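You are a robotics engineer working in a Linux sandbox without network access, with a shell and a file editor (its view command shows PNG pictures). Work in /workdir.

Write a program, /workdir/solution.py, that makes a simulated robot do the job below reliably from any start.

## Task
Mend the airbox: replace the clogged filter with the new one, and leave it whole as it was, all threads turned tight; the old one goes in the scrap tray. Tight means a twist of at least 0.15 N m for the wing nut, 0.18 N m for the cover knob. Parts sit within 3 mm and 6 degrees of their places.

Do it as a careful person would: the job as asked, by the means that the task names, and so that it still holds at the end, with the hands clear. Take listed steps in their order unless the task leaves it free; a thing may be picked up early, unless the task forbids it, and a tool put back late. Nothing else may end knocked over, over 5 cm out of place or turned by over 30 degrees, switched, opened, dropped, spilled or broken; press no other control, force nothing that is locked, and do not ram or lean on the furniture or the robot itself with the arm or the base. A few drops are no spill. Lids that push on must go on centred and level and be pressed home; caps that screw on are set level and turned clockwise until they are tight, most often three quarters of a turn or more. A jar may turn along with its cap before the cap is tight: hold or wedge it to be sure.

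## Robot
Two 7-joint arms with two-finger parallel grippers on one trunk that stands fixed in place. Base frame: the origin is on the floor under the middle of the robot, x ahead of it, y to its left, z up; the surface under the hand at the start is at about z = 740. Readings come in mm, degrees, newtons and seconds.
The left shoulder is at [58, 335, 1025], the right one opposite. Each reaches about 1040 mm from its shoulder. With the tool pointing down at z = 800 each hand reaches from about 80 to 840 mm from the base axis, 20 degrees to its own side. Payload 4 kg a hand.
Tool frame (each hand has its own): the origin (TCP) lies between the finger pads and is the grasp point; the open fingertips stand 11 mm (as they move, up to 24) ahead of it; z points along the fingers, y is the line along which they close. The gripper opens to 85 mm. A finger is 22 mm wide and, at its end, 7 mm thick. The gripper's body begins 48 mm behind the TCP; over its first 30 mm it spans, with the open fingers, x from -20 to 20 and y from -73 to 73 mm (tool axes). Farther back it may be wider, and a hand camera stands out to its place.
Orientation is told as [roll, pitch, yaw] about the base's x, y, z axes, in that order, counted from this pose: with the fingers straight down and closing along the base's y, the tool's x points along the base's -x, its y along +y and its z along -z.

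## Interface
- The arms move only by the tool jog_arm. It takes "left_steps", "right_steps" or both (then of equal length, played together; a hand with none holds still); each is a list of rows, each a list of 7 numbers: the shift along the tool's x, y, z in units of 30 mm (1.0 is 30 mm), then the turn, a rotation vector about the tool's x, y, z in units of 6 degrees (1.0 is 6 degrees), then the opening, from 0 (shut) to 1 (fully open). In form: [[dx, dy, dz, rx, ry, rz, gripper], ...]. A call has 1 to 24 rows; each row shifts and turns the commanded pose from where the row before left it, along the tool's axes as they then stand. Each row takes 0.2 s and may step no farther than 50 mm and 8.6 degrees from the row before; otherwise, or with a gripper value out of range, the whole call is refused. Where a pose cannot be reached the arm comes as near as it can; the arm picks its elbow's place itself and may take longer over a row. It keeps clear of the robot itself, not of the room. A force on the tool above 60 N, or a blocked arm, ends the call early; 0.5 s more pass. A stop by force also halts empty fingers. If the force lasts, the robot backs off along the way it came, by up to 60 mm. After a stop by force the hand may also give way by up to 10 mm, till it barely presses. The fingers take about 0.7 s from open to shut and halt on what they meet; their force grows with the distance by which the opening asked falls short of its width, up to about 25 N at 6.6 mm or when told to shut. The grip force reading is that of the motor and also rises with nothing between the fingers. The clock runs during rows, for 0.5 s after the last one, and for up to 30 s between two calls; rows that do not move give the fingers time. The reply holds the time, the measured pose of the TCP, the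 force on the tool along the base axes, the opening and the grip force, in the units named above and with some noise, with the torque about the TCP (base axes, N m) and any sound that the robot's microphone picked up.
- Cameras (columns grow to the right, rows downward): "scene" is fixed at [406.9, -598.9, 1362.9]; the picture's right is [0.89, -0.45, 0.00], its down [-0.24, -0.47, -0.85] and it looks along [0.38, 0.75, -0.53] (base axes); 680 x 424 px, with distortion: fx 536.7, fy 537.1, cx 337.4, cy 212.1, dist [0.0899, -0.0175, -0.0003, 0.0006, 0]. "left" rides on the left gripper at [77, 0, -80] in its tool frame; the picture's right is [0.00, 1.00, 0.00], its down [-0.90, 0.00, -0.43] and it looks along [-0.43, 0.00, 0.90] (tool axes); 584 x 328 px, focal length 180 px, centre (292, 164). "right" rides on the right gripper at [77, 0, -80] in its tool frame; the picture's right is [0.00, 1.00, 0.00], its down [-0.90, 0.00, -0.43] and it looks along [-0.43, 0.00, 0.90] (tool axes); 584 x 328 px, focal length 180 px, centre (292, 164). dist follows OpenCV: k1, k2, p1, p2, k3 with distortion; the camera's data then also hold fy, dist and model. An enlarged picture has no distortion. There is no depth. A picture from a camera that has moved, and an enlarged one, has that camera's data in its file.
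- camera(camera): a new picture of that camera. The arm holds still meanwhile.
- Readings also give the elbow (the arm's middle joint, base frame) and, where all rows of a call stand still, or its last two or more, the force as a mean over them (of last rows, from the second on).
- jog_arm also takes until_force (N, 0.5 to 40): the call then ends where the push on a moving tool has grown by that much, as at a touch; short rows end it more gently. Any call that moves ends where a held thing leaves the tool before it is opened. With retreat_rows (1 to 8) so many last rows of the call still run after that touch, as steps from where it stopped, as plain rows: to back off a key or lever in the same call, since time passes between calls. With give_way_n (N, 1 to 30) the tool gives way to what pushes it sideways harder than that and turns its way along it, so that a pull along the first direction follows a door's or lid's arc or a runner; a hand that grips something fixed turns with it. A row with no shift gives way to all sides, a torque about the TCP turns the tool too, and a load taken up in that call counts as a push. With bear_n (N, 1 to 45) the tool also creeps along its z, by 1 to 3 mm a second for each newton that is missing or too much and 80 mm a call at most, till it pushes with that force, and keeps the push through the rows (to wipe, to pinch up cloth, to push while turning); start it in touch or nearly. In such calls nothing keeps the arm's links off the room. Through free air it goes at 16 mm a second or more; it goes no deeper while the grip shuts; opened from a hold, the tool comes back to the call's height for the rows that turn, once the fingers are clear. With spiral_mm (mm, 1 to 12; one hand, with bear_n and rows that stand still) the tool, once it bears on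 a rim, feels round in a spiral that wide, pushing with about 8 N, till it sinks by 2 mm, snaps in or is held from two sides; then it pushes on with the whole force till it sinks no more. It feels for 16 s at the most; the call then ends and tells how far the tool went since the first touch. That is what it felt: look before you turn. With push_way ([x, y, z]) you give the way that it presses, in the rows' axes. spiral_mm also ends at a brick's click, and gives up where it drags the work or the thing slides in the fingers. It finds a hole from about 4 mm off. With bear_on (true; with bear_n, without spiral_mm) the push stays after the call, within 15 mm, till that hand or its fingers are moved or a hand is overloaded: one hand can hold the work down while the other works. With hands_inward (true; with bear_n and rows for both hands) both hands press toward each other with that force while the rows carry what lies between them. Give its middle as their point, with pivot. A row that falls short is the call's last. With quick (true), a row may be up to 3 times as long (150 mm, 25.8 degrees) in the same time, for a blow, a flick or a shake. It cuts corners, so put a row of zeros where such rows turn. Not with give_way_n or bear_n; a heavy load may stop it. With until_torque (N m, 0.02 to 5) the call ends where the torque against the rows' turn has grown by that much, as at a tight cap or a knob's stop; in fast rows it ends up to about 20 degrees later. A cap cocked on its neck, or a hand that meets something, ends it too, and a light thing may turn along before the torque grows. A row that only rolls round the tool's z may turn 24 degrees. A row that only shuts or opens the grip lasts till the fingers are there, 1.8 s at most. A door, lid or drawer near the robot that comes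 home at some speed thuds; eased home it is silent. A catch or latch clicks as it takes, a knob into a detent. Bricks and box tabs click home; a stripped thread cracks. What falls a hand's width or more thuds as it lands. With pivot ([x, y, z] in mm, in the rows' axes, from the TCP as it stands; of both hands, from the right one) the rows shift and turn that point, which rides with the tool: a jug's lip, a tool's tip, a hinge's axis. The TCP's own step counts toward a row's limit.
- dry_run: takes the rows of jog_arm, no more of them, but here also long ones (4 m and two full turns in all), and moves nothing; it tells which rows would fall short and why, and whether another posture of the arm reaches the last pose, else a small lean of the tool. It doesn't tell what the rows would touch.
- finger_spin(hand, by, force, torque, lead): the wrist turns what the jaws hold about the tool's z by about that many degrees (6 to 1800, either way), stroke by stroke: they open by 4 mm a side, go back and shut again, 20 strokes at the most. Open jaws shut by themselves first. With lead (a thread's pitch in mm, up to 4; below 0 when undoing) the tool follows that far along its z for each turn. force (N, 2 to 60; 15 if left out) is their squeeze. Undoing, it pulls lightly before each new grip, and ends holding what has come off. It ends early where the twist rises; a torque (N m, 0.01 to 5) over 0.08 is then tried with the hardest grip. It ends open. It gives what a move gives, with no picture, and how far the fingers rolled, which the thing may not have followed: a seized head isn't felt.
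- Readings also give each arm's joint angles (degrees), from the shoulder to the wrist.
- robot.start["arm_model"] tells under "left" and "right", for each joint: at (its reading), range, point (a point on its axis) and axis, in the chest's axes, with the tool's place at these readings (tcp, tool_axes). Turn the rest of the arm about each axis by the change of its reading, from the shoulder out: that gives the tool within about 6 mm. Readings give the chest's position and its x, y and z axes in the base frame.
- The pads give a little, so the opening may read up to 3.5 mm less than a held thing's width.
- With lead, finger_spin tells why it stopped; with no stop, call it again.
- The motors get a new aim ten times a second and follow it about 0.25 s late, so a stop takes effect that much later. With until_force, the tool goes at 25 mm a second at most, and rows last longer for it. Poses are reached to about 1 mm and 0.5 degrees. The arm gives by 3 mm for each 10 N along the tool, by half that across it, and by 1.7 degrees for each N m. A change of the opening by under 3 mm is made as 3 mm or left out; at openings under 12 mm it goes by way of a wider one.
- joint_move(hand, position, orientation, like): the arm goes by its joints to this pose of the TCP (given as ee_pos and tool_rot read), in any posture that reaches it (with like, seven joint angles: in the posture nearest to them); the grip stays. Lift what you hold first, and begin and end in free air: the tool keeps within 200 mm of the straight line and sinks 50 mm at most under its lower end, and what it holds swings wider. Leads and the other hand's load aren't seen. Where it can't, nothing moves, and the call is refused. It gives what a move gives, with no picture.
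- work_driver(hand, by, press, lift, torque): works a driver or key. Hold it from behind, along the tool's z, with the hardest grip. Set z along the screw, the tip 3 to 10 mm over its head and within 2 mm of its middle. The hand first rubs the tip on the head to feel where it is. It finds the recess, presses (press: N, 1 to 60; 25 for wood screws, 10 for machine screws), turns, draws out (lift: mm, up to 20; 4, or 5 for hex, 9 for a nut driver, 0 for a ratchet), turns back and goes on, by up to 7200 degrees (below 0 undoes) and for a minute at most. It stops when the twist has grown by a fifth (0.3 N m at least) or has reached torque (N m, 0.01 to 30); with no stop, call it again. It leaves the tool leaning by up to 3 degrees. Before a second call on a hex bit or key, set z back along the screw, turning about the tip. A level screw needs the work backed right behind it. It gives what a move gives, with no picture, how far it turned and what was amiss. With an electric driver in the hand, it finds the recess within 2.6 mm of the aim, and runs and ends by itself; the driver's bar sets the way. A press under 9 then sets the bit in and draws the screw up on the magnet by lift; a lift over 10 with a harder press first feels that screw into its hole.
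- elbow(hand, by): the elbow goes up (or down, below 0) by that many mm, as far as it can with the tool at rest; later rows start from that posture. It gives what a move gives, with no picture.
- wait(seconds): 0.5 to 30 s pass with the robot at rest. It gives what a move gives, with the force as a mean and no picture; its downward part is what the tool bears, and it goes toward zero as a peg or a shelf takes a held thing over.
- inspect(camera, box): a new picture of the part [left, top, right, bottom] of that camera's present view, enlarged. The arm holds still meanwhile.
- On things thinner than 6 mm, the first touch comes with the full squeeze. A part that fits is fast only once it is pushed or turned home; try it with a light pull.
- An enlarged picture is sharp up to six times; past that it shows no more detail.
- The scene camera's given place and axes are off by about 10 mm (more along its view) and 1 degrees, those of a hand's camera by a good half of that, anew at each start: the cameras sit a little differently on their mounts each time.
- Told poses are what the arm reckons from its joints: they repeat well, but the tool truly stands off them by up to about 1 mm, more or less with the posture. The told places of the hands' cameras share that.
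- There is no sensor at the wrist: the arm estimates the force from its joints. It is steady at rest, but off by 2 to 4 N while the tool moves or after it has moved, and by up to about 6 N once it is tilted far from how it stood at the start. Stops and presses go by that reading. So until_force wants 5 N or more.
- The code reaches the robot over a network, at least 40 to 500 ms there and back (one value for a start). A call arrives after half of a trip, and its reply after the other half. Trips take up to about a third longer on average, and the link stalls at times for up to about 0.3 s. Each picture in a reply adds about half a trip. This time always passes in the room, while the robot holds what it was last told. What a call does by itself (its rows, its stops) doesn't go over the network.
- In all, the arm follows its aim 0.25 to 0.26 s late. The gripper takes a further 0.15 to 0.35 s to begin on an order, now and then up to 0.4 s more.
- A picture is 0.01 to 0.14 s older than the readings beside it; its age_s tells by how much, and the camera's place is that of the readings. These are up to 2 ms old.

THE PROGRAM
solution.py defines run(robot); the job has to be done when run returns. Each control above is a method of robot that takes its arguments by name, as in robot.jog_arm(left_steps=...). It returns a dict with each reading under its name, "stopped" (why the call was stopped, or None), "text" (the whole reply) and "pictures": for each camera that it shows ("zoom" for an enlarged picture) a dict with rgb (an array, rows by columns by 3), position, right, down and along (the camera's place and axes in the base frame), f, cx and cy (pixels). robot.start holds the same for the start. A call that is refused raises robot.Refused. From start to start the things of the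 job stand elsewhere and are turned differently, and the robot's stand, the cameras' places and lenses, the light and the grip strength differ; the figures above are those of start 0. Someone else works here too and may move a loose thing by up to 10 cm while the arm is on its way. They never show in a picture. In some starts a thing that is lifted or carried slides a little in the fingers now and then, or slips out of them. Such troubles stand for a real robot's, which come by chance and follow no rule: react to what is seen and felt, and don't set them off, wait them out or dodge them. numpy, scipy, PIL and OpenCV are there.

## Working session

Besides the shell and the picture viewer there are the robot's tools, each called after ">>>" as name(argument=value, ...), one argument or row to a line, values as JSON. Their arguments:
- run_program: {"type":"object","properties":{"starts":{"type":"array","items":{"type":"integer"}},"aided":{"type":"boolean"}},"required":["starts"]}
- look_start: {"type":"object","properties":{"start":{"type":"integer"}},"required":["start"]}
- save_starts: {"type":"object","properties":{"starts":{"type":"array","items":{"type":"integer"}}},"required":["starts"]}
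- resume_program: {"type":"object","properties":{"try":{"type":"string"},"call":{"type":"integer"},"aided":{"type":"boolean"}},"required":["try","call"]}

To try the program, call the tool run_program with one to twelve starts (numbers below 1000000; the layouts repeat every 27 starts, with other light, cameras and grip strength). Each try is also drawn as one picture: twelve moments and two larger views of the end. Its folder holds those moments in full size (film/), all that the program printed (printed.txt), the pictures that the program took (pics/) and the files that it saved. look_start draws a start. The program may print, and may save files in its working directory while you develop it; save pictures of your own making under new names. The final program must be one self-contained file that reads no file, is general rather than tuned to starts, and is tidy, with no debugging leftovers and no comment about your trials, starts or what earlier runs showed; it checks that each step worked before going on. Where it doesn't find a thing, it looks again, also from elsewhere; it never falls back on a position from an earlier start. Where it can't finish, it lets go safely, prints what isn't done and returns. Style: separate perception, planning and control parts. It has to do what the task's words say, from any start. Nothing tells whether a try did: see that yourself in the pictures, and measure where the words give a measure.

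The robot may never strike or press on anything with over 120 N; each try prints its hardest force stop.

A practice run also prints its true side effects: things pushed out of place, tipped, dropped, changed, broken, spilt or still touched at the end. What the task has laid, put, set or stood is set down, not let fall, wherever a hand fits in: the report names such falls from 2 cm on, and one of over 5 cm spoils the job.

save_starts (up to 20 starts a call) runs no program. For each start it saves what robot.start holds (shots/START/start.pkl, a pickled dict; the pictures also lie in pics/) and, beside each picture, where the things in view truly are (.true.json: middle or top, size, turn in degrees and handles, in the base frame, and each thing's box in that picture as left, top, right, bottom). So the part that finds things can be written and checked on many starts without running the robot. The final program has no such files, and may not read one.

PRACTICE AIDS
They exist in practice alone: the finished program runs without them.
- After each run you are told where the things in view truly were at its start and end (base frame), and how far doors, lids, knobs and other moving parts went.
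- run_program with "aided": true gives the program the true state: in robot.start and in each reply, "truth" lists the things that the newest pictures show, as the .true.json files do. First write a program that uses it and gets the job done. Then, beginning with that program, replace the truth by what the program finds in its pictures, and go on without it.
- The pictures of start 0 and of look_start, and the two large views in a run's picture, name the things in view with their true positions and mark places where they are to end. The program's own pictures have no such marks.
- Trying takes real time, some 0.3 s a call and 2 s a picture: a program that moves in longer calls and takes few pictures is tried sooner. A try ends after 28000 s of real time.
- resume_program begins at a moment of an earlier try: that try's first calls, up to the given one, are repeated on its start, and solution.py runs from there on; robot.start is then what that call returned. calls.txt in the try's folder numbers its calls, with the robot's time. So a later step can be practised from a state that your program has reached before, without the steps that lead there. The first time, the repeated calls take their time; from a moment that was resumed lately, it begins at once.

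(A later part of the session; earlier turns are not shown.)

```bash
cd /workdir/dev && wc -l p*.py && cat build.sh pr.sh ed.py dbg.py && cat p0_geometry.py p1_parts.py
```

```text
  144 p0_geometry.py
   91 p1_parts.py
  289 p2_perception.py
  181 p3_planning.py
  144 p4_control.py
  462 p5_job.py
 1311 total
#!/bin/bash
# build.sh [extra files]: the program, with development logging and extras appended if any are named
cd /workdir/dev
cat p0_geometry.py p1_parts.py p2_perception.py p3_planning.py p4_control.py p5_job.py "$@" > ../solution.py
python3 -m pyflakes ../solution.py 2>/dev/null; python3 -c "import ast;ast.parse(open('/workdir/solution.py').read())"; wc -l ../solution.py
#!/bin/bash
# pr.sh RUN : condensed log
cat /workdir/runs/$1*/printed.txt | python3 -c "
import sys,re
t=sys.stdin.read()
t=re.sub(r'\[\"(left|right) joints allow[^\n]*','',t)
t=re.sub(r' *\n   ~ off',' ~',t)
t=re.sub(r'-?0\.0([],])',r'0\1',t).replace(', ',',')
t=re.sub(r'stopped in (row \d+) \([a-z ]+\): ',r'\1 ',t)
for a in ('; the commanded pose is now the measured one',\"'until_\",' by the amount asked','set_aside>','survey>','scrap>','mount>'): t=t.replace(a,'')
t=t.replace('>move ',' ')
t=re.sub(r'the force on the tool changed[^~\n]*','force ',t)
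t=re.sub(r' j7 -?\d+','',t)
print(t)"
"""Small editing helpers."""
class F:
    def __init__(s,name): s.n='/workdir/dev/'+name; s.t=open(s.n).read()
    def rep(s,a,b,count=1):
        assert s.t.count(a)>=1,('missing',a); assert count!=1 or s.t.count(a)==1,('many',a); s.t=s.t.replace(a,b); return s
    def sub(s,a,b,new):
        i=s.t.index(a); j=s.t.index(b,i+1) if b else len(s.t); s.t=s.t[:i]+new+s.t[j:]; return s
    def save(s): open(s.n,'w').write(s.t)


# ---------------- development logging (not part of the final program) ----------------
import time as _time, traceback as _tb
from PIL import Image as _Image
_run, _locate, _calibrate = run, locate, calibrate
_state = {'n': 0, 'k': 0, 'truth': {}}
np.set_printoptions(suppress=True, linewidth=200)
def _show(p): return np.r_[p[:3, 3], Rotation.from_matrix(p[:3, :3]).as_euler('xyz', degrees=True)].round(2).tolist()
def _caller():
    return '>'.join(f.name for f in _tb.extract_stack()[:-2] if f.name not in ('run', '_run', '<module>', 'send', 'play', 'retry', 'call') and 'solution' in f.filename)[-60:]
class _Proxy:
    def __init__(s, r): s.r = r; s.start = r.start; s.Refused = r.Refused
    def __getattr__(s, name):
        def call(**k):
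            rep = getattr(s.r, name)(**k); _state['n'] += 1
            for t in rep.get('truth', []) or []:
                if 'centre' in t: _state['truth'][t['name']] = t
            if name == 'jog_arm':
                side = 'left' if 'left_steps' in k else 'right'; rows = np.array(k[side + '_steps']); g = lambda n: rep[side + '_' + n]
                extra = [l for l in rep['text'].split('\n') if l and not l.startswith(('left_', 'right_', 'chest', 't:', 'truth'))]
                extra = [l for l in extra if l != rep['stopped'] and 'joints allow' not in l]
                print('#%d t%.0f %s %s n%d d%s r%.0f g%.0f %s -> %s %s F%s Mz%.2f w%.1f j7 %.0f %s %s' % (_state['n'], rep['t'], side[0], _caller(), len(rows), (rows[:, :3].sum(0) * [-30, 30, -30]).round(1).tolist(), -6 * rows[:, 5].sum(), rows[-1, 6] * 85,
                    {a: b for a, b in k.items() if 'steps' not in a} or '', g('ee_pos'), g('tool_rot'), g('force'), g('moment')[2], g('gripper_width'), g('joint angles')[6], ('STOP ' + rep['stopped']) if rep['stopped'] else '', extra or ''))
            return rep
        return call
def locate(view, part, guess, radius, spreads, others=(), within=90.0):
    s = _locate(view, part, guess, radius, spreads, others, within); allf = _state['allf'][:3]; b = s or (allf[0] if allf else None)
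    name = {'cover': 'airbox cover'}.get(part.name, part.name); t = _state['truth'].get(name)
    print('   LOC #%d %s %s %s shares %s col %s pose %s%s%s' % (_state['n'], _caller(), part.name, 'ok' if s else 'NONE', [round(a.share, 2) for a in allf], b and round(colour_share(view, part, b.pose, others), 2), b and _show(b.pose),
          ' inhand %s' % _show(inverse(view.hand) @ b.pose) if b and spreads[0] < 10 else '', ' TRUE %s %s %s %s' % (t['centre'][:2], t['foot_top_z'][0], t['yaw'], t['tilt']) if t else ''))
    _state['k'] += 1
    with open('loc%04d%s.pkl' % (_state['n'], 'k' * (part is KNOB)), 'wb') as f:
        import pickle; pickle.dump(dict(n=_state['n'], part=part.name, guess=guess, radius=radius, spreads=spreads, others=list(others), within=within, told=view.told, camera=view.camera, hand=view.hand, table=view.table, fingers=view.fingers, focal=view.focal, centre=view.centre, pose=b and b.pose, ok=bool(s), truth=t, jpg=cv2.imencode('.png', view.rgb)[1]), f)
    return s
_fits_near, _send = fits_near, Arm.send
def fits_near(*a): _state['allf'] = _fits_near(*a); return _state['allf']
def send(self, *a, **k):
    try: return _send(self, *a, **k)
    finally:
        d = self.pose[:3, 3] - self.aim[:3, 3]; r = steps_of(inverse(self.aim) @ self.pose)[3:]
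        print('   ~ off', d.round(1).tolist(), r.round(1).tolist(), ('h %.1f' % self.load_height) if self.load else '')
Arm.send = send
def calibrate(sightings):
    e, p, m = _calibrate(sightings); print('   CAL', _show(e), {k.name: _show(v) for k, v in p.items()}, round(m, 2)); return e, p, m
def run(robot):
    t = _time.time()
    try: _run(_Proxy(robot))
    except Exception: print(_tb.format_exc())
    print('real seconds', round(_time.time() - t))
"""Mend the airbox: replace its clogged filter and put it together again.

From the bottom up the stud carries the filter, the sealing plate, the wing nut, the cover and the knob.  The hand
nearest to the airbox does all the work on the stud; the other one passes the filters where that hand can't reach.

Lengths are in mm, angles in degrees.  A pose is a 4 x 4 matrix in the base frame.  A part's frame has its origin in
the middle of its underside, x along its length and z up.  A hand's frame has its origin at the TCP and is the tool
frame turned half round its y: z points up the fingers, so that a hand and the part it holds have the same axes.
"""
import math
from dataclasses import dataclass, field
from functools import cached_property

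import cv2
import numpy as np
from scipy import ndimage
from scipy.spatial import ConvexHull
from scipy.spatial.transform import Rotation


class Trouble(Exception):
    """A step did not work, and the job can't go on."""


class Mishap(Trouble):
    """A part was missed or has slipped; it has to be looked for and taken again."""


# ======================================================================================================================
# Geometry
# ======================================================================================================================

def wrap(angle, period=360.0):
    return (angle + period / 2) % period - period / 2


def heading(angle):
    return np.array([math.cos(math.radians(angle)), math.sin(math.radians(angle))])


def bearing(vector):
    return math.degrees(math.atan2(vector[1], vector[0]))


def length(vector):
    return float(np.linalg.norm(vector))


def turn(vector):
    return Rotation.from_rotvec(vector, degrees=True).as_matrix()


def frame(position, rotation):
    pose = np.eye(4)
    pose[:3, :3], pose[:3, 3] = rotation, position
    return pose


def level_pose(xy, z, yaw):
    return frame([xy[0], xy[1], z], turn([0, 0, yaw]))


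def nudge(step):
    """The pose change for a shift and a rotation vector, given as six numbers."""
    return frame(step[:3], turn(step[3:]))


def steps_of(change):
    """The six numbers that nudge takes for this pose change."""
    return np.concatenate([change[:3, 3], Rotation.from_matrix(change[:3, :3]).as_rotvec(degrees=True)])


def moved(pose, dx=0.0, dy=0.0, dz=0.0):
    return frame(pose[:3, 3] + [dx, dy, dz], pose[:3, :3])


def at_height(pose, z):
    return moved(pose, dz=z - pose[2, 3])


def apply(pose, points):
    return np.asarray(points) @ pose[:3, :3].T + pose[:3, 3]


def inverse(pose):
    return frame(-pose[:3, :3].T @ pose[:3, 3], pose[:3, :3].T)


def xy_of(pose):
    return pose[:2, 3]


def yaw_of(pose):
    return bearing([pose[0, 0] + pose[1, 1], pose[1, 0] - pose[0, 1]])


def tilt_of(pose):
    return math.degrees(math.acos(min(1.0, max(-1.0, pose[2, 2]))))


def stadium(long, wide, count=16):
    """The outline of an oval with straight sides; a circle where it is as long as wide."""
    arc = np.array([heading(a) for a in np.linspace(-90, 90, count + 1)]) * wide / 2 + [(long - wide) / 2, 0]
    return np.vstack([arc, -arc])


def rectangle(x0, x1, y0, y1):
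    return np.array([[x0, y0], [x1, y0], [x1, y1], [x0, y1]], float)


def lifted(outline, z):
    return np.column_stack([outline, np.full(len(outline), float(z))])


def prism(outline, z0, z1):
    return np.vstack([lifted(outline, z0), lifted(outline, z1)])


def along_line(line, spacing):
    """Evenly spaced points on a closed line, and its direction at each of them."""
    sides = np.roll(line, -1, axis=0) - line
    sizes = np.linalg.norm(sides, axis=1)
    ends = np.cumsum(sizes)
    marks = np.arange(spacing / 2, ends[-1], spacing)
    index = np.searchsorted(ends, marks)
    tangents = sides[index] / sizes[index, None]
    return line[index] + tangents * (marks - ends[index] + sizes[index])[:, None], tangents


def planes_of(corners):
    """The half spaces (n . p + d <= 0) of the convex hull of some corners."""
    return np.unique(ConvexHull(corners).equations.round(5), axis=0)


def hidden_by(planes, points, eye):
    """Which points have this convex solid between them and the eye."""
    start = points @ planes[:, :3].T + planes[:, 3] + 0.25
    slope = (eye - points) @ planes[:, :3].T
    crossing = -start / np.where(np.abs(slope) < 1e-9, 1e-9, slope)
    enter = np.where(slope < 0, crossing, 0.0).max(axis=1)
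    leave = np.where(slope >= 0, crossing, 1.0).min(axis=1)
    return np.maximum(enter, 0.0) < np.minimum(leave, 1.0)


# ======================================================================================================================
# The things of the job
# ======================================================================================================================

TABLE = 740.0
STUD_TOP = 138.0            # over the table
TRAY_FLOOR = 4.0


@dataclass(eq=False)
class Part:
    name: str
    solids: list            # convex pieces, each given by its corners
    lines: list = ()        # closed lines that show as edges in a picture
    colour: str = None      # what its top looks like; bare metal mirrors whatever is around
    period: float = 180.0   # the turn after which it looks the same; 0 for a round one
    seat: float = 0.0       # its underside over the table, when it is home on the stud
    width: float = 0.0      # between the pads
    opening: float = 0.0    # of the jaws, to come and go
    grip: float = 0.0       # the TCP over its underside
    ledges: tuple = ()      # heights of its underside at which it can catch on its way down the stud
    pitch: float = 0.0      # of its thread
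    stroke: float = 0.0     # how far one grip turns it
    planes: list = field(init=False)

    def __post_init__(self):
        corners = np.vstack(self.solids)
        self.height = corners[:, 2].max()
        self.radius = np.linalg.norm(corners[:, :2], axis=1).max()
        self.planes = [planes_of(solid) for solid in self.solids]
        samples = [along_line(line, self.radius / 18) for line in self.lines]
        if samples:
            self.points, self.tangents = (np.vstack(column) for column in zip(*samples))

    def planes_at(self, pose):
        return [planes @ inverse(pose) for planes in self.planes]


def circle(radius, z):
    return lifted(stadium(2 * radius, 2 * radius), z)


def knob_outline():
    angles = np.arange(0, 360, 2.5)
    off_lobe = np.radians(wrap(angles, 60))
    lobe = 13.5 * np.cos(off_lobe) + np.sqrt(np.maximum(4.78 ** 2 - (13.5 * np.sin(off_lobe)) ** 2, 0))
    return np.array([heading(a) for a in angles]) * np.maximum(lobe, 14.3)[:, None]


def wing_face(end, y):
    profile = [(6.2, 10), (10.4, 17), (15.8, 18), (18.9, 15.7), (18.9, 8), (9.2, 1.2), (6.2, 1.2)]
    return np.array([(end * x, y, z) for x, z in profile])


def filter_part(name, colour):
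    outline = stadium(88, 54)
    return Part(name, [prism(outline, 0, 50)], [lifted(outline, 50), circle(12.5, 50), lifted(outline, 0)], colour,
                seat=30, width=54, opening=66, grip=65, ledges=(34,))


NEW_FILTER = filter_part('new filter', 'red')
OLD_FILTER = filter_part('clogged filter', None)
PLATE = Part('sealing plate', [prism(stadium(42, 42), 0, 10)], [circle(21, 10), circle(4.5, 10), circle(21, 0)],
             period=0, seat=80, width=42, opening=60, grip=25, ledges=(STUD_TOP, 101))
NUT = Part('wing nut', [prism(stadium(16.7, 16.7), 0, 10)]
           + [np.vstack([wing_face(end, -1.75), wing_face(end, 1.75)]) for end in (-1, 1)],
           [circle(8.3, 10), circle(4.2, 10)] + [wing_face(end, y) for end in (-1, 1) for y in (-1.75, 1.75)],
           seat=90, width=17, opening=50, grip=26, ledges=(STUD_TOP, 101), pitch=1.25, stroke=180)
COVER = Part('cover', [prism(stadium(112, 78), 0, 84), prism(stadium(66, 38), 80, 98)],
             [lifted(stadium(112, 78), 84), lifted(stadium(66, 38), 98), lifted(stadium(112, 78), 0)], 'olive',
             seat=30, width=38, opening=56, grip=108, ledges=(54, 34))
KNOB = Part('cover knob', [prism(stadium(29, 29), 0, 20)], [lifted(knob_outline(), 20)], 'black',
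            period=60, seat=128, width=33, opening=52, grip=26, ledges=(STUD_TOP,), pitch=1.0, stroke=240)
TRAY = Part('scrap tray', [prism(rectangle(-80, 80, -65, 65), 0, 30)],
            [lifted(rectangle(-80, 80, -65, 65), z) for z in (0, 30)], 'red')
BASE = Part('airbox', [prism(rectangle(-74, 74, -54, 54), 0, 10), prism(stadium(114, 82), 0, 34),
                       prism(rectangle(-40, 40, 50, 134), 0, 92), prism(stadium(8.5, 8.5), 0, STUD_TOP)])
STACK = (KNOB, COVER, NUT, PLATE)


def finger_solids(opening):
    """The fingers and the gripper's body in the hand's frame, a little oversize."""
    tip = -24.5 + 13.0 * (opening / 85) ** 3
    solids = [prism(rectangle(-24, 24, -75, 75), tip + 50, 110)]
    for side in (-1, 1):
        inner, outer, link = side * opening / 2, side * (opening / 2 + 14), side * (opening / 2 + 38)
        solids.append(prism(rectangle(-11.5, 11.5, inner, outer), tip + 2, tip + 50))
        solids.append(prism(rectangle(-18, 18, inner + 3 * side, link), tip + 38, tip + 60))
    return solids
```

```bash
cd /workdir/dev && cat p2_perception.py
```

```text
# ======================================================================================================================
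# Perception
# ======================================================================================================================

# Bounds on log(red / green), log(green / blue) and log(brightness), less those of the table top.
COLOURS = {'wood': ((-0.08, 0.30), (-0.14, 0.28), (-1.10, 0.60)),
           'red': ((0.40, 2.00), (-0.60, 0.25), (-1.50, 0.50)),
           'olive': ((-0.35, -0.08), (-0.14, 0.25), (-1.00, 0.40)),
           'black': ((-0.35, 0.12), (-0.60, -0.12), (-3.00, -0.35))}
SURE = 0.62                 # the share of a part's edges that has to show for it to count as seen

# How far a part is likely to be from where it is expected: shifts along, and turns about, its x, y and z.
STANDING = np.array([50, 50, 0.2, 0.01, 0.01, 90])
ANY_HEIGHT = np.array([50, 50, 10, 0.01, 0.01, 90])
HELD = np.array([1.5, 0.1, 0.5, 0.05, 0.7, 0.3])
CAMERA_ERROR = np.array([4, 4, 8, 0.7, 0.7, 0.7])
CAMERA_MOUNT = frame([-76.9, 0, 80.2], turn([0, -25.5, 0]) @ [[0, 1, 0], [1, 0, 0], [0, 0, -1]])


def tints_of(rgb):
    logs = np.log(cv2.blur(rgb.astype(np.float32), (2, 2)) + 8)
    return np.dstack([logs[..., 0] - logs[..., 1], logs[..., 1] - logs[..., 2], logs.mean(axis=2)])


def table_tint(rgb):
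    """The tint of the table top in a wide picture; it stands in for a white balance."""
    tints = tints_of(rgb).reshape(-1, 3)
    warm = tints[(tints[:, 0] > 0.08) & (tints[:, 1] > 0.18) & (tints[:, 2] > 4.0)]
    return np.median(warm if len(warm) else tints, axis=0)


def camera_pose(picture):
    left, _, right = np.linalg.svd(np.column_stack([picture['right'], picture['down'], picture['along']]))
    return frame(picture['position'], left @ right)


def pixels_at(image, places):
    places = places.astype(np.float32)
    return cv2.remap(image, places[..., 0], places[..., 1], cv2.INTER_LINEAR, borderMode=cv2.BORDER_REPLICATE)


class View:
    """A picture from a hand's camera, with the poses of that camera and of its hand."""

    def __init__(self, picture, error, table, opening):
        self.rgb, self.focal = np.asarray(picture['rgb']), picture['f']
        self.centre = np.array([picture['cx'], picture['cy']]) - 0.5
        self.told = camera_pose(picture)
        self.camera = self.told @ error
        self.hand = self.told @ inverse(CAMERA_MOUNT)
        self.table = table
        self.fingers = [planes_of(apply(self.hand, solid)) for solid in finger_solids(opening)]
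        self.directions = {}

    @cached_property
    def logs(self):
        return np.log(self.rgb.astype(np.float32) + 15)

    @cached_property
    def smooth(self):
        return cv2.GaussianBlur(self.logs, (0, 0), 0.8)

    @cached_property
    def grain(self):
        return float(np.median(np.linalg.norm(np.diff(self.smooth, axis=1), axis=2)))

    @cached_property
    def tints(self):
        return tints_of(self.rgb) - self.table

    def project(self, points, camera=None):
        local = apply(inverse(self.camera if camera is None else camera), points)
        return local[..., :2] / np.maximum(local[..., 2:], 1.0) * self.focal + self.centre

    def scale(self, point):
        """Pixels for each mm at this point."""
        return self.focal / max(apply(inverse(self.camera), point)[2], 20.0)

    def shows(self, points, solids=()):
        """Which points lie in the picture, hidden neither by the fingers nor by these solids."""
        places = self.project(points)
        shown = ((places > 3) & (places < np.array(self.rgb.shape[1::-1]) - 4)).all(axis=1)
        for planes in (*self.fingers, *solids):
            shown[shown] = ~hidden_by(planes, points[shown], self.camera[:3, 3])
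        return shown

    def has_colour(self, points, colour):
        low, high = np.array(COLOURS[colour]).T
        places = np.clip(self.project(points).round(), 0, np.array(self.rgb.shape[1::-1]) - 1).astype(int)
        tints = self.tints[places[..., 1], places[..., 0]]
        return ((tints > low) & (tints < high)).all(axis=-1)

    def edge_directions(self, blur):
        """For each pixel, cosine and sine of twice the angle across its edge; near zero where there is none."""
        if blur not in self.directions:
            image = cv2.GaussianBlur(self.logs, (0, 0), blur)
            dy, dx = np.gradient(image, axis=(0, 1))
            xx, yy, xy = (dx * dx).sum(axis=2), (dy * dy).sum(axis=2), (dx * dy).sum(axis=2)
            strength = xx + yy + 4 * np.median(xx + yy) + (0.025 / blur) ** 2
            self.directions[blur] = np.dstack([(xx - yy) / strength, 2 * xy / strength]).astype(np.float32)
        return self.directions[blur]


@dataclass
class Sighting:
    """A part's pose in a view, and the edges in the picture that bear it out."""
    view: View
    part: Part
    pose: np.ndarray
    points: np.ndarray      # on the part's edges, in its own frame
    pixels: np.ndarray      # where they were found
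    across: np.ndarray      # the way across each edge in the picture
    share: float            # of the edges that should show, how many lie where they should

    def misses(self, pose, camera=None):
        return ((self.view.project(apply(pose, self.points), camera) - self.pixels) * self.across).sum(axis=1)


def edges_in_view(view, part, pose, others):
    """The part's edge points that show at this pose, where they show, and the ways along and across them."""
    shown = view.shows(apply(pose, part.points), [*part.planes_at(pose), *others])
    points = part.points[shown]
    places = view.project(apply(pose, points))
    along = view.project(apply(pose, points + 0.3 * part.tangents[shown])) - places
    along /= np.maximum(np.linalg.norm(along, axis=1, keepdims=True), 1e-9)
    return points, places, along, along[:, ::-1] * [-1, 1]


def match_edges(view, part, pose, others, reach):
    """Look across each of the part's edges, so many pixels either way, for an edge in the picture."""
    points, places, along, across = edges_in_view(view, part, pose, others)
    if len(points) < 0.2 * len(part.points):
        return Sighting(view, part, pose, points[:0], places[:0], across[:0], 0.0)
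    offsets = np.arange(-reach - 2, reach + 2.01, 0.5)
    lines = places[:, None] + offsets[None, :, None] * across[:, None]
    strips = [pixels_at(view.smooth, lines + shift * along[:, None]) for shift in (-1.5, 0, 1.5)]
    profile = sum(strips) / 3
    slope = np.linalg.norm(profile[:, 2:] - profile[:, :-2], axis=2)
    sideways = np.linalg.norm(strips[2] - strips[0], axis=2)[:, 1:-1] / 3
    offsets = offsets[1:-1]
    peaks = (slope == ndimage.maximum_filter1d(slope, 7, axis=1)) & (np.abs(offsets) <= reach)
    peaks &= (slope > max(0.02, 2.0 * view.grain)) & (sideways < 0.6 * slope)
    merit = peaks * np.sqrt(slope) * np.exp(-(offsets / reach) ** 2)
    found = np.flatnonzero(merit.max(axis=1) > 0)
    best = merit[found].argmax(axis=1)
    before, top, after = (slope[found, best + step] for step in (-1, 0, 1))
    offset = offsets[best] + 0.25 * (before - after) / (before - 2 * top + after - 1e-9)
    tolerance = max(1.0, 0.02 * part.radius * view.scale(pose[:3, 3]))
    return Sighting(view, part, pose, points[found], places[found] + offset[:, None] * across[found], across[found],
                    float((np.abs(offset) < tolerance).sum() / len(points)))


def solve(misses, start, spreads, noise, worth):
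    """Robust least squares: the values, most likely within their spreads of zero, that make the misses small.

    The misses along an edge share their errors, so all of them together count for no more than their worth.
    """
    values = np.array(start, float)
    for _ in range(6):
        now = misses(values)
        slopes = np.column_stack([(misses(values + step) - now) / 1e-3 for step in 1e-3 * np.eye(len(values))])
        weights = worth / len(now) / (1 + (now / noise) ** 2)
        doubts = 1 / (spreads ** 2 + values ** 2 / 3)
        normal = slopes.T @ (slopes * weights[:, None]) + np.diag(doubts)
        values -= np.linalg.solve(normal, slopes.T @ (weights * now) + doubts * values)
    return values


def search_step(view, part, pose):
    return max(part.radius / 20, 1.2 / view.scale(pose[:3, 3]))


def fit(view, part, guess, start, spreads, others=()):
    """Draw the part's edges onto those of the picture, from a start that is nearly right."""
    scale = view.scale(start[:3, 3])
    step = search_step(view, part, start) * scale
    worth = 12 / max(0.5, 0.12 * scale) ** 2
    values = steps_of(inverse(guess) @ start)
    for reach in (2.5 * step, 1.6 * step, step, 0.6 * step, 0):
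        reach = max(round(reach), 2)
        sighting = match_edges(view, part, guess @ nudge(values), others, reach)
        if len(sighting.points) < 12:
            return sighting
        values = solve(lambda v: sighting.misses(guess @ nudge(v)), values, spreads, max(0.5, reach / 5), worth)
    return match_edges(view, part, guess @ nudge(values), others, 2)


def placements(view, part, guess, radius, turns, others):
    """Slide and turn the part's outline over the picture; gives (merit, pose) of the best place for each turn."""
    step = search_step(view, part, guess)
    marks = np.arange(-(radius // step), radius // step + 1) * step
    shifts = np.array([(x, y, 0.0) for x in marks for y in marks if math.hypot(x, y) <= radius])
    directions = view.edge_directions(max(1, round(0.6 * step * view.scale(guess[:3, 3]))))
    found = []
    for angle in turns:
        pose = guess @ nudge([0, 0, 0, 0, 0, angle])
        points, _, _, across = edges_in_view(view, part, pose, others)
        if len(points) < 0.2 * len(part.points):
            continue
        points, across = points[::2], across[::2]
        wanted = np.column_stack([across[:, 0] ** 2 - across[:, 1] ** 2, 2 * across[:, 0] * across[:, 1]])
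        seen = pixels_at(directions, view.project(apply(pose, points)[None] + shifts[:, None]))
        merit = (seen * wanted).sum(axis=(1, 2)) / (len(points) + 10)
        found.append((merit.max(), moved(pose, *shifts[merit.argmax()])))
    return found


def turns_of(part, within=90.0):
    within = min(within, part.period / 2)
    return np.arange(-within, within + 0.1, 6.0)


def best_apart(found, count, apart):
    """The best few of some (merit, pose), no two of them within this distance and 15 degrees."""
    kept = []
    for merit, pose in sorted(found, key=lambda item: -item[0]):
        if len(kept) < count and all(length(xy_of(pose) - xy_of(other)) > apart
                                     or (apart < 10 and abs(wrap(yaw_of(pose) - yaw_of(other))) > 15)
                                     for _, other in kept):
            kept.append((merit, pose))
    return kept


def colour_share(view, part, pose, others=()):
    """How much of the part's top, just inside its rim, has the part's colour."""
    if part.colour is None:
        return 1.0
    rim = part.lines[0] if part is not TRAY else along_line(part.lines[1], 20)[0]
    points = apply(pose, rim * [0.8, 0.8, 1])
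    shown = view.shows(points, [*part.planes_at(pose), *others])
    return float(view.has_colour(points[shown], part.colour).mean()) if shown.any() else 0.0


def fits_near(view, part, guess, radius, spreads, others, within):
    """The likeliest poses of the part near the guess, the best first."""
    found = []
    for dz in (0, -7, 7) if spreads[2] > 0.3 else (0,):
        found += best_apart(placements(view, part, moved(guess, dz=dz), radius, turns_of(part, within), others), 2, 3.0)
    sightings = [fit(view, part, guess, start, spreads, others) for _, start in found]
    return sorted(sightings, key=lambda sighting: -sighting.share)


def locate(view, part, guess, radius, spreads, others=(), within=90.0):
    """The part near the guess in a close view, or None."""
    for sighting in fits_near(view, part, guess, radius, spreads, others, within)[:1]:
        if sighting.share >= SURE and colour_share(view, part, sighting.pose, others) > 0.5:
            return sighting
    return None


def candidates(view, part, centre, radius, z, others=()):
    """Where the part may stand at this height in a wide view, as (merit, pose)."""
    tile = max(18.0, 0.6 * part.radius)
    marks = np.arange(-radius, radius + 1, 1.4 * tile)
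    spots = np.array([(x, y) for x in marks for y in marks if math.hypot(x, y) <= radius + tile]) + centre
    tops = lifted(spots, z + part.lines[0][0, 2])
    likely = view.shows(tops, others)
    if part.colour:
        patch = lifted(stadium(2, 2, 4), 0)[None] * np.array([0.35, 0.7])[:, None, None] * tile
        likely &= view.has_colour(tops[:, None] + patch.reshape(-1, 3), part.colour).mean(axis=1) > 0.15
    found = []
    for spot in spots[likely]:
        found += placements(view, part, level_pose(spot, z, 0), tile, turns_of(part)[::2], others)
    return [(merit * colour_share(view, part, pose, others), pose) for merit, pose in best_apart(found, 8, 15.0)]


def calibrate(sightings):
    """The camera's error on its mount, and the parts' poses, from sightings of parts that stood still."""
    poses = {}
    for sighting in sightings:
        poses.setdefault(sighting.part, level_pose(xy_of(sighting.pose), TABLE + sighting.part.seat,
                                                   yaw_of(sighting.pose)))
    parts = list(poses)

    def placed(values, part):
        x, y, angle = values[6 + 3 * parts.index(part):][:3]
        return poses[part] @ nudge([x, y, 0, 0, 0, angle])

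    def misses(values):
        error = nudge(values[:6])
        return np.concatenate([s.misses(placed(values, s.part), s.view.told @ error) for s in sightings])

    values = np.zeros(6 + 3 * len(parts))
    spreads = np.concatenate([CAMERA_ERROR, np.full(3 * len(parts), 20.0)])
    for noise in (20, 4, 1, 0.6):
        values = solve(misses, values, spreads, noise, 100 * len(sightings))
    return nudge(values[:6]), {part: placed(values, part) for part in parts}, float(np.median(np.abs(misses(values))))
```

```bash
cd /workdir/dev && cat p3_planning.py p4_control.py
```

```text
# ======================================================================================================================
# Planning
# ======================================================================================================================

WRIST = 310.0               # from the TCP up to the middle of the wrist
STRETCH = 722.0             # the farthest that the wrist may be from the shoulder
MAX_ROLL = 130.0            # how far the hand may turn from the middle of its last joint's range
CELL = 5.0
GRID_CORNER = np.array([0.0, -1000.0])
GRID = np.stack(np.meshgrid(np.arange(240), np.arange(400), indexing='ij'), axis=-1) * CELL + GRID_CORNER


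class Reach:
    """What one arm can do with its hand pointing down."""

    def __init__(self, shoulder):
        self.shoulder = shoulder

    def distance(self, xy):
        return np.linalg.norm(np.asarray(xy) - self.shoulder[:2], axis=-1)

    def yaw_for(self, xy, roll):
        """The hand's yaw here at which its last joint stands so far from the middle of its range."""
        return bearing(xy - self.shoulder[:2]) + 180 + roll

    def roll(self, hand):
        return wrap(yaw_of(hand) - self.yaw_for(xy_of(hand), 0))

    def leaned(self, hand):
        """The pose, leaned about the TCP toward the shoulder if the wrist would be out of reach."""
        outward = heading(bearing(xy_of(hand) - self.shoulder[:2]))
        lean = turn([0.25 * outward[1], -0.25 * outward[0], 0])
        for _ in range(160):
            if length(apply(hand, [0, 0, WRIST]) - self.shoulder) <= STRETCH:
                break
            hand = frame(hand[:3, 3], lean @ hand[:3, :3])
        return hand

    def line(self, start, roll, goal, step):
        """Poses on the straight way from the start, where the wrist has this roll; it never turns past its stop."""
        yaws = self.yaw_for(xy_of(start), roll), self.yaw_for(xy_of(goal), self.roll(goal))
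        leans = [Rotation.from_matrix(pose[:3, :3] @ turn([0, 0, -yaw])).as_rotvec(degrees=True)
                 for pose, yaw in zip((start, goal), yaws)]
        count = max(1, math.ceil(length(goal[:3, 3] - start[:3, 3]) / step), math.ceil(abs(yaws[1] - yaws[0]) / 7.5))
        while True:
            poses = [self.leaned(frame(start[:3, 3] + share * (goal[:3, 3] - start[:3, 3]),
                                       turn(leans[0] + share * (leans[1] - leans[0]))
                                       @ turn([0, 0, yaws[0] + share * (yaws[1] - yaws[0])])))
                     for share in np.arange(1, count + 1) / count]
            if count > 100 or all(length(steps_of(inverse(a) @ b)[3:]) < 8.4 for a, b in zip(poses, poses[1:])):
                return poses
            count += 1 + count // 4


def hand_points(opening):
    """Points on the underside of the hand, its camera and its wrist, in the hand's frame."""
    fingers = [(x, side * (opening / 2 + y), z) for side in (-1, 1) for x in (-12, 12)
               for y, z in ((0, -24), (13, -24), (34, 12))]
    body = [(x, y, 48) for x in (-22, 22) for y in np.linspace(-75, 75, 9)]
    camera = [(x, y, 60) for x in (-98, -80, -62) for y in (-18, 0, 18)]
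    return np.vstack([fingers, body, camera, circle(45, 70), circle(68, 76)])


def underside(part):
    """Points that cover a part's underside, in its own frame."""
    corners = np.vstack(part.solids)[:, :2]
    rim = along_line(lifted(corners[ConvexHull(corners).vertices], 0), 12)[0]
    return np.vstack([rim * share for share in (1, 0.7, 0.35)] + [np.zeros((1, 3))])


def cells_of(xy):
    return np.clip(np.round((xy - GRID_CORNER) / CELL), 0, np.array(GRID.shape[:2]) - 1).astype(np.int32)


def clearance(mask):
    """For each cell, how far it is to the nearest one outside the mask."""
    return ndimage.distance_transform_edt(mask) * CELL


class Table:
    """A map of the table: where it is bare, where the known things stand, and what else stands on it."""

    def __init__(self):
        self.poses = {}
        self.bare = np.zeros(GRID.shape[:2], bool)
        self.strange = np.zeros(GRID.shape[:2])
        self.from_edge = np.zeros(GRID.shape[:2])

    def survey(self, views):
        """Whatever is on the table, and is neither wood nor known, is taken to be tall."""
        points = lifted(GRID.reshape(-1, 2), TABLE)
        wood = sum(view.shows(points) & view.has_colour(points, 'wood') for view in views).reshape(GRID.shape[:2]) > 0
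        wood = ndimage.binary_opening(ndimage.binary_closing(wood), iterations=2)
        known = clearance(self.known_heights() == 0) <= 25
        labels, _ = ndimage.label(wood | known)
        self.bare = labels == labels[tuple(cells_of(xy_of(self.poses[BASE])))]
        behind_edge = np.maximum.accumulate(self.bare, axis=0)
        strange = ndimage.binary_opening(behind_edge & ~self.bare, iterations=2)
        self.strange = np.where(strange, np.minimum(20 + 2.5 * clearance(strange), 270), 0)
        self.from_edge = clearance(behind_edge)

    def known_heights(self, without=None):
        heights = np.zeros(GRID.shape[:2])
        for part, pose in self.poses.items():
            for solid in part.solids if part is not without else ():
                corners = apply(pose, solid)
                covered = np.zeros(heights.shape, np.uint8)
                cv2.fillConvexPoly(covered, cv2.convexHull(cells_of(corners[:, :2])[:, ::-1].copy()), 1)
                heights = np.maximum(heights, covered * (corners[:, 2].max() - TABLE))
        return heights

    def tops(self, without=None):
        """The z of the tallest thing within 10 mm of each cell; far below the table where there is none."""
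        heights = ndimage.maximum_filter(np.maximum(self.known_heights(without), self.strange), 5)
        return np.where(heights > 0, TABLE + heights, 0.0)

    def solids(self, without=None):
        """The known things, as they hide others from a camera."""
        return [planes for part, pose in self.poses.items() if part not in (without, TRAY)
                for planes in part.planes_at(pose)[-1 if part is BASE and self.on_stud(without) else 0:]]

    def on_stud(self, part):
        return part in self.poses and length(xy_of(self.poses[part]) - xy_of(self.poses[BASE])) < 12

    def in_tray(self, part):
        corners = apply(inverse(self.poses[TRAY]) @ self.poses[part], part.solids[0])
        return bool((np.abs(corners[:, :2]) < [80, 65]).all() and corners[:, 2].min() < 12)


def overlap(tops, points):
    """How far these points would have to rise to pass over everything."""
    cells = cells_of(points[:, :2])
    return float((tops[cells[:, 0], cells[:, 1]] - points[:, 2]).max())


def best_grasp(tops, reach, part, pose):
    """Of the ways to hold a part at this pose, the one with the most room; gives (cost, hand pose)."""
    options = []
    points = hand_points(part.opening)
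    for angle in np.arange(0, 360, part.period or 30):
        hand = pose @ nudge([0, 0, part.grip, 0, 0, angle])
        roll = abs(reach.roll(hand))
        if roll <= MAX_ROLL:
            crowding = max(0.0, overlap(tops, apply(reach.leaned(hand), points)) + 10)
            options.append((crowding + roll / 100, hand))
    return min(options, key=lambda option: option[0])


def free_place(table, part, reaches, near):
    """A level pose on the bare table for a part, where each of these arms has room to take it again."""
    tops = table.tops(without=part)
    room = clearance(table.bare & (tops == 0))
    for margin in (35, 20, 5):
        usable = (room > part.radius + margin) & (table.from_edge > part.radius + 20 + margin)
        for reach in reaches:
            usable &= (reach.distance(GRID) > 340) & (reach.distance(GRID) < 650)
        usable[np.arange(usable.shape[0]) % 3 > 0] = usable[:, np.arange(usable.shape[1]) % 3 > 0] = False
        spots = GRID[usable]
        costs = (np.linalg.norm(spots - near, axis=1) - 1.5 * np.minimum(room[usable], part.radius + 60)
                 - np.minimum(table.from_edge[usable], 130))
        for spot in spots[np.argsort(costs)[:60]]:
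            for roll in (0, 45, -45, 90):
                pose = level_pose(spot, TABLE, reaches[0].yaw_for(spot, roll))
                if all(best_grasp(tops, reach, part, pose)[0] < 1.3 for reach in reaches):
                    return pose
    raise Trouble(f'there is no room on the table for the {part.name}')


def route(tops, reach, start, roll, goal, points):
    """The corners of a way for the hand: straight if that is clear, else up, over and down."""
    def rise_needed(first, last):
        return max(overlap(tops, apply(pose, points)) + 8 for pose in reach.line(first, roll, last, 10))

    if rise_needed(start, goal) <= 0:
        return [goal]
    z = min(start[2, 3], goal[2, 3])
    z = min(z + max(0.0, rise_needed(at_height(start, z), at_height(goal, z))), TABLE + 320)
    corners = [at_height(start, z)] if z > start[2, 3] + 1 else []
    return corners + ([at_height(goal, z)] if z > goal[2, 3] + 1 else []) + [goal]


# ======================================================================================================================
# Control
# ======================================================================================================================

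FULL_OPENING = 85.0
TO_TOOL = np.array([-1 / 30, 1 / 30, -1 / 30, -1 / 6, 1 / 6, -1 / 6])   # from steps in the hand's frame to a row


class Arm:
    """One arm with its gripper and its camera."""

    def __init__(self, robot, side, readings):
        self.robot, self.side, self.readings = robot, side, readings
        self.sign = 1 if side == 'left' else -1
        self.reach = Reach(np.array(readings['chest position']) + [58, 335 * self.sign, 0])
        self.opening = FULL_OPENING
        self.load = None                # the part that it holds
        self.held = np.eye(4)           # that part's pose in the hand's frame
        self.offsets = []               # of the hand's place by its camera from its place by the readings
        self.camera_error = np.eye(4)
        self.tint = None
        view = self.wide_view()
        self.tint, self.focal, self.size = table_tint(view.rgb), view.focal, np.array(view.rgb.shape[1::-1])
        self.aim = self.pose            # where it has been told to be

    # ---- Readings ----------------------------------------------------------------------------------------------------

    def reading(self, name):
        return self.readings[f'{self.side}_{name}']

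    @property
    def pose(self):
        return frame(self.reading('ee_pos') + np.median(self.offsets, axis=0),
                     Rotation.from_euler('xyz', self.reading('tool_rot'), degrees=True).as_matrix())

    @property
    def load_pose(self):
        return self.pose @ self.held

    @property
    def load_height(self):
        return self.load_pose[2, 3] - TABLE

    @property
    def roll(self):
        """How far the hand is turned from the middle of its range; the last joint tells which way round."""
        joint = -self.sign * self.reading('joint angles')[6]
        return joint + wrap(self.reach.roll(self.aim) - joint)

    @property
    def width(self):
        return self.reading('gripper_width')

    def twist(self):
        """The torque about the upright against a clockwise turn, read at rest."""
        self.send([], rest=3)
        return self.reading('moment')[2]

    def wide_view(self):
        return self.view_of(self.robot.camera(camera=self.side)['pictures'][self.side])

    def close_view(self, point, radius):
        """An enlarged picture of what lies within this radius of a point."""
        local = apply(inverse(self.pose @ CAMERA_MOUNT @ self.camera_error), point)
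        depth = max(local[2], 30.0)
        half = np.clip(self.focal * radius / depth / self.size[1], 1 / 12, 1 / 2) * self.size
        middle = np.clip(self.size / 2 + self.focal * local[:2] / depth, half, self.size - half)
        box = [int(round(edge)) for edge in (*(middle - half), *(middle + half))]
        return self.view_of(self.robot.inspect(camera=self.side, box=box)['pictures']['zoom'])

    def view_of(self, picture):
        view = View(picture, self.camera_error, self.tint, self.width)
        self.offsets.append(np.clip(view.hand[:3, 3] - self.reading('ee_pos'), -2, 2))
        return view

    # ---- Moves; each tells whether a touch ended it ------------------------------------------------------------------

    def send(self, steps, rest=0, **options):
        """Play steps, given in the hand's frame, and some rows of rest."""
        steps = [*steps, *np.zeros((rest, 6))]
        for first in range(0, len(steps), 24):
            rows = [[*map(float, step * TO_TOOL), self.opening / FULL_OPENING] for step in steps[first:first + 24]]
            reply = self.robot.jog_arm(**{f'{self.side}_steps': rows}, **options)
            self.readings.update(reply)
            for step in steps[first:first + 24]:
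                self.aim = self.aim @ nudge(step)
            if reply['stopped'] or 'bear_n' in options:
                self.aim = self.pose
            if self.load and self.width < self.load.width - 6:
                raise Mishap(f'the {self.load.name} left the fingers')
            if reply['stopped']:
                return True
        return False

    def play(self, poses, **options):
        poses = [self.aim, *poses]
        return self.send([steps_of(inverse(a) @ b) for a, b in zip(poses, poses[1:])], **options)

    def move(self, goal, step=35.0, **options):
        return self.play(self.reach.line(self.aim, self.roll, goal, step), **options)

    def shift(self, dz, step=20.0, **options):
        return self.move(moved(self.aim, dz=dz), step, **options)

    def spun(self, angle, rate):
        """The poses of a turn about the hand's own axis, anticlockwise from above, by so many degrees a row."""
        count = max(1, math.ceil(abs(angle) / rate))
        return [self.aim @ nudge([0, 0, 0, 0, 0, angle * row / count]) for row in range(1, count + 1)]

    def settle(self, goal, within, point=(0, 0, 0)):
        """Trim the hand's position until this point of it is where it would be at the goal."""
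        for _ in range(4):
            miss = apply(self.reach.leaned(goal), point) - apply(self.pose, point)
            if length(miss[:2]) < within and abs(miss[2]) < 1.0:
                break
            self.move(moved(self.aim, *(0.6 * miss)), rest=1)
        if length(miss) > 5:
            raise Trouble(f'the {self.side} arm cannot get to where it is needed')

    def lower(self, height, step):
        """Lower the held part to this height over the table; tells whether it came to rest on something before."""
        while True:
            before = self.load_height
            if not self.shift(TABLE + height - (self.aim @ self.held)[2, 3], step, until_force=7):
                return False
            if before - self.load_height < 1.0:
                return True

    # ---- The grip ----------------------------------------------------------------------------------------------------

    def open(self, opening):
        self.load = None
        if abs(opening - self.opening) > 1:
            self.opening = opening
            self.send([], rest=2)

    def shut_on(self, part):
        self.opening = 0.0
        self.send([], rest=2)
        if not -4.5 < self.width - part.width < 2.0:
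            raise Mishap(f'the fingers missed the {part.name}')
        self.load = part
```

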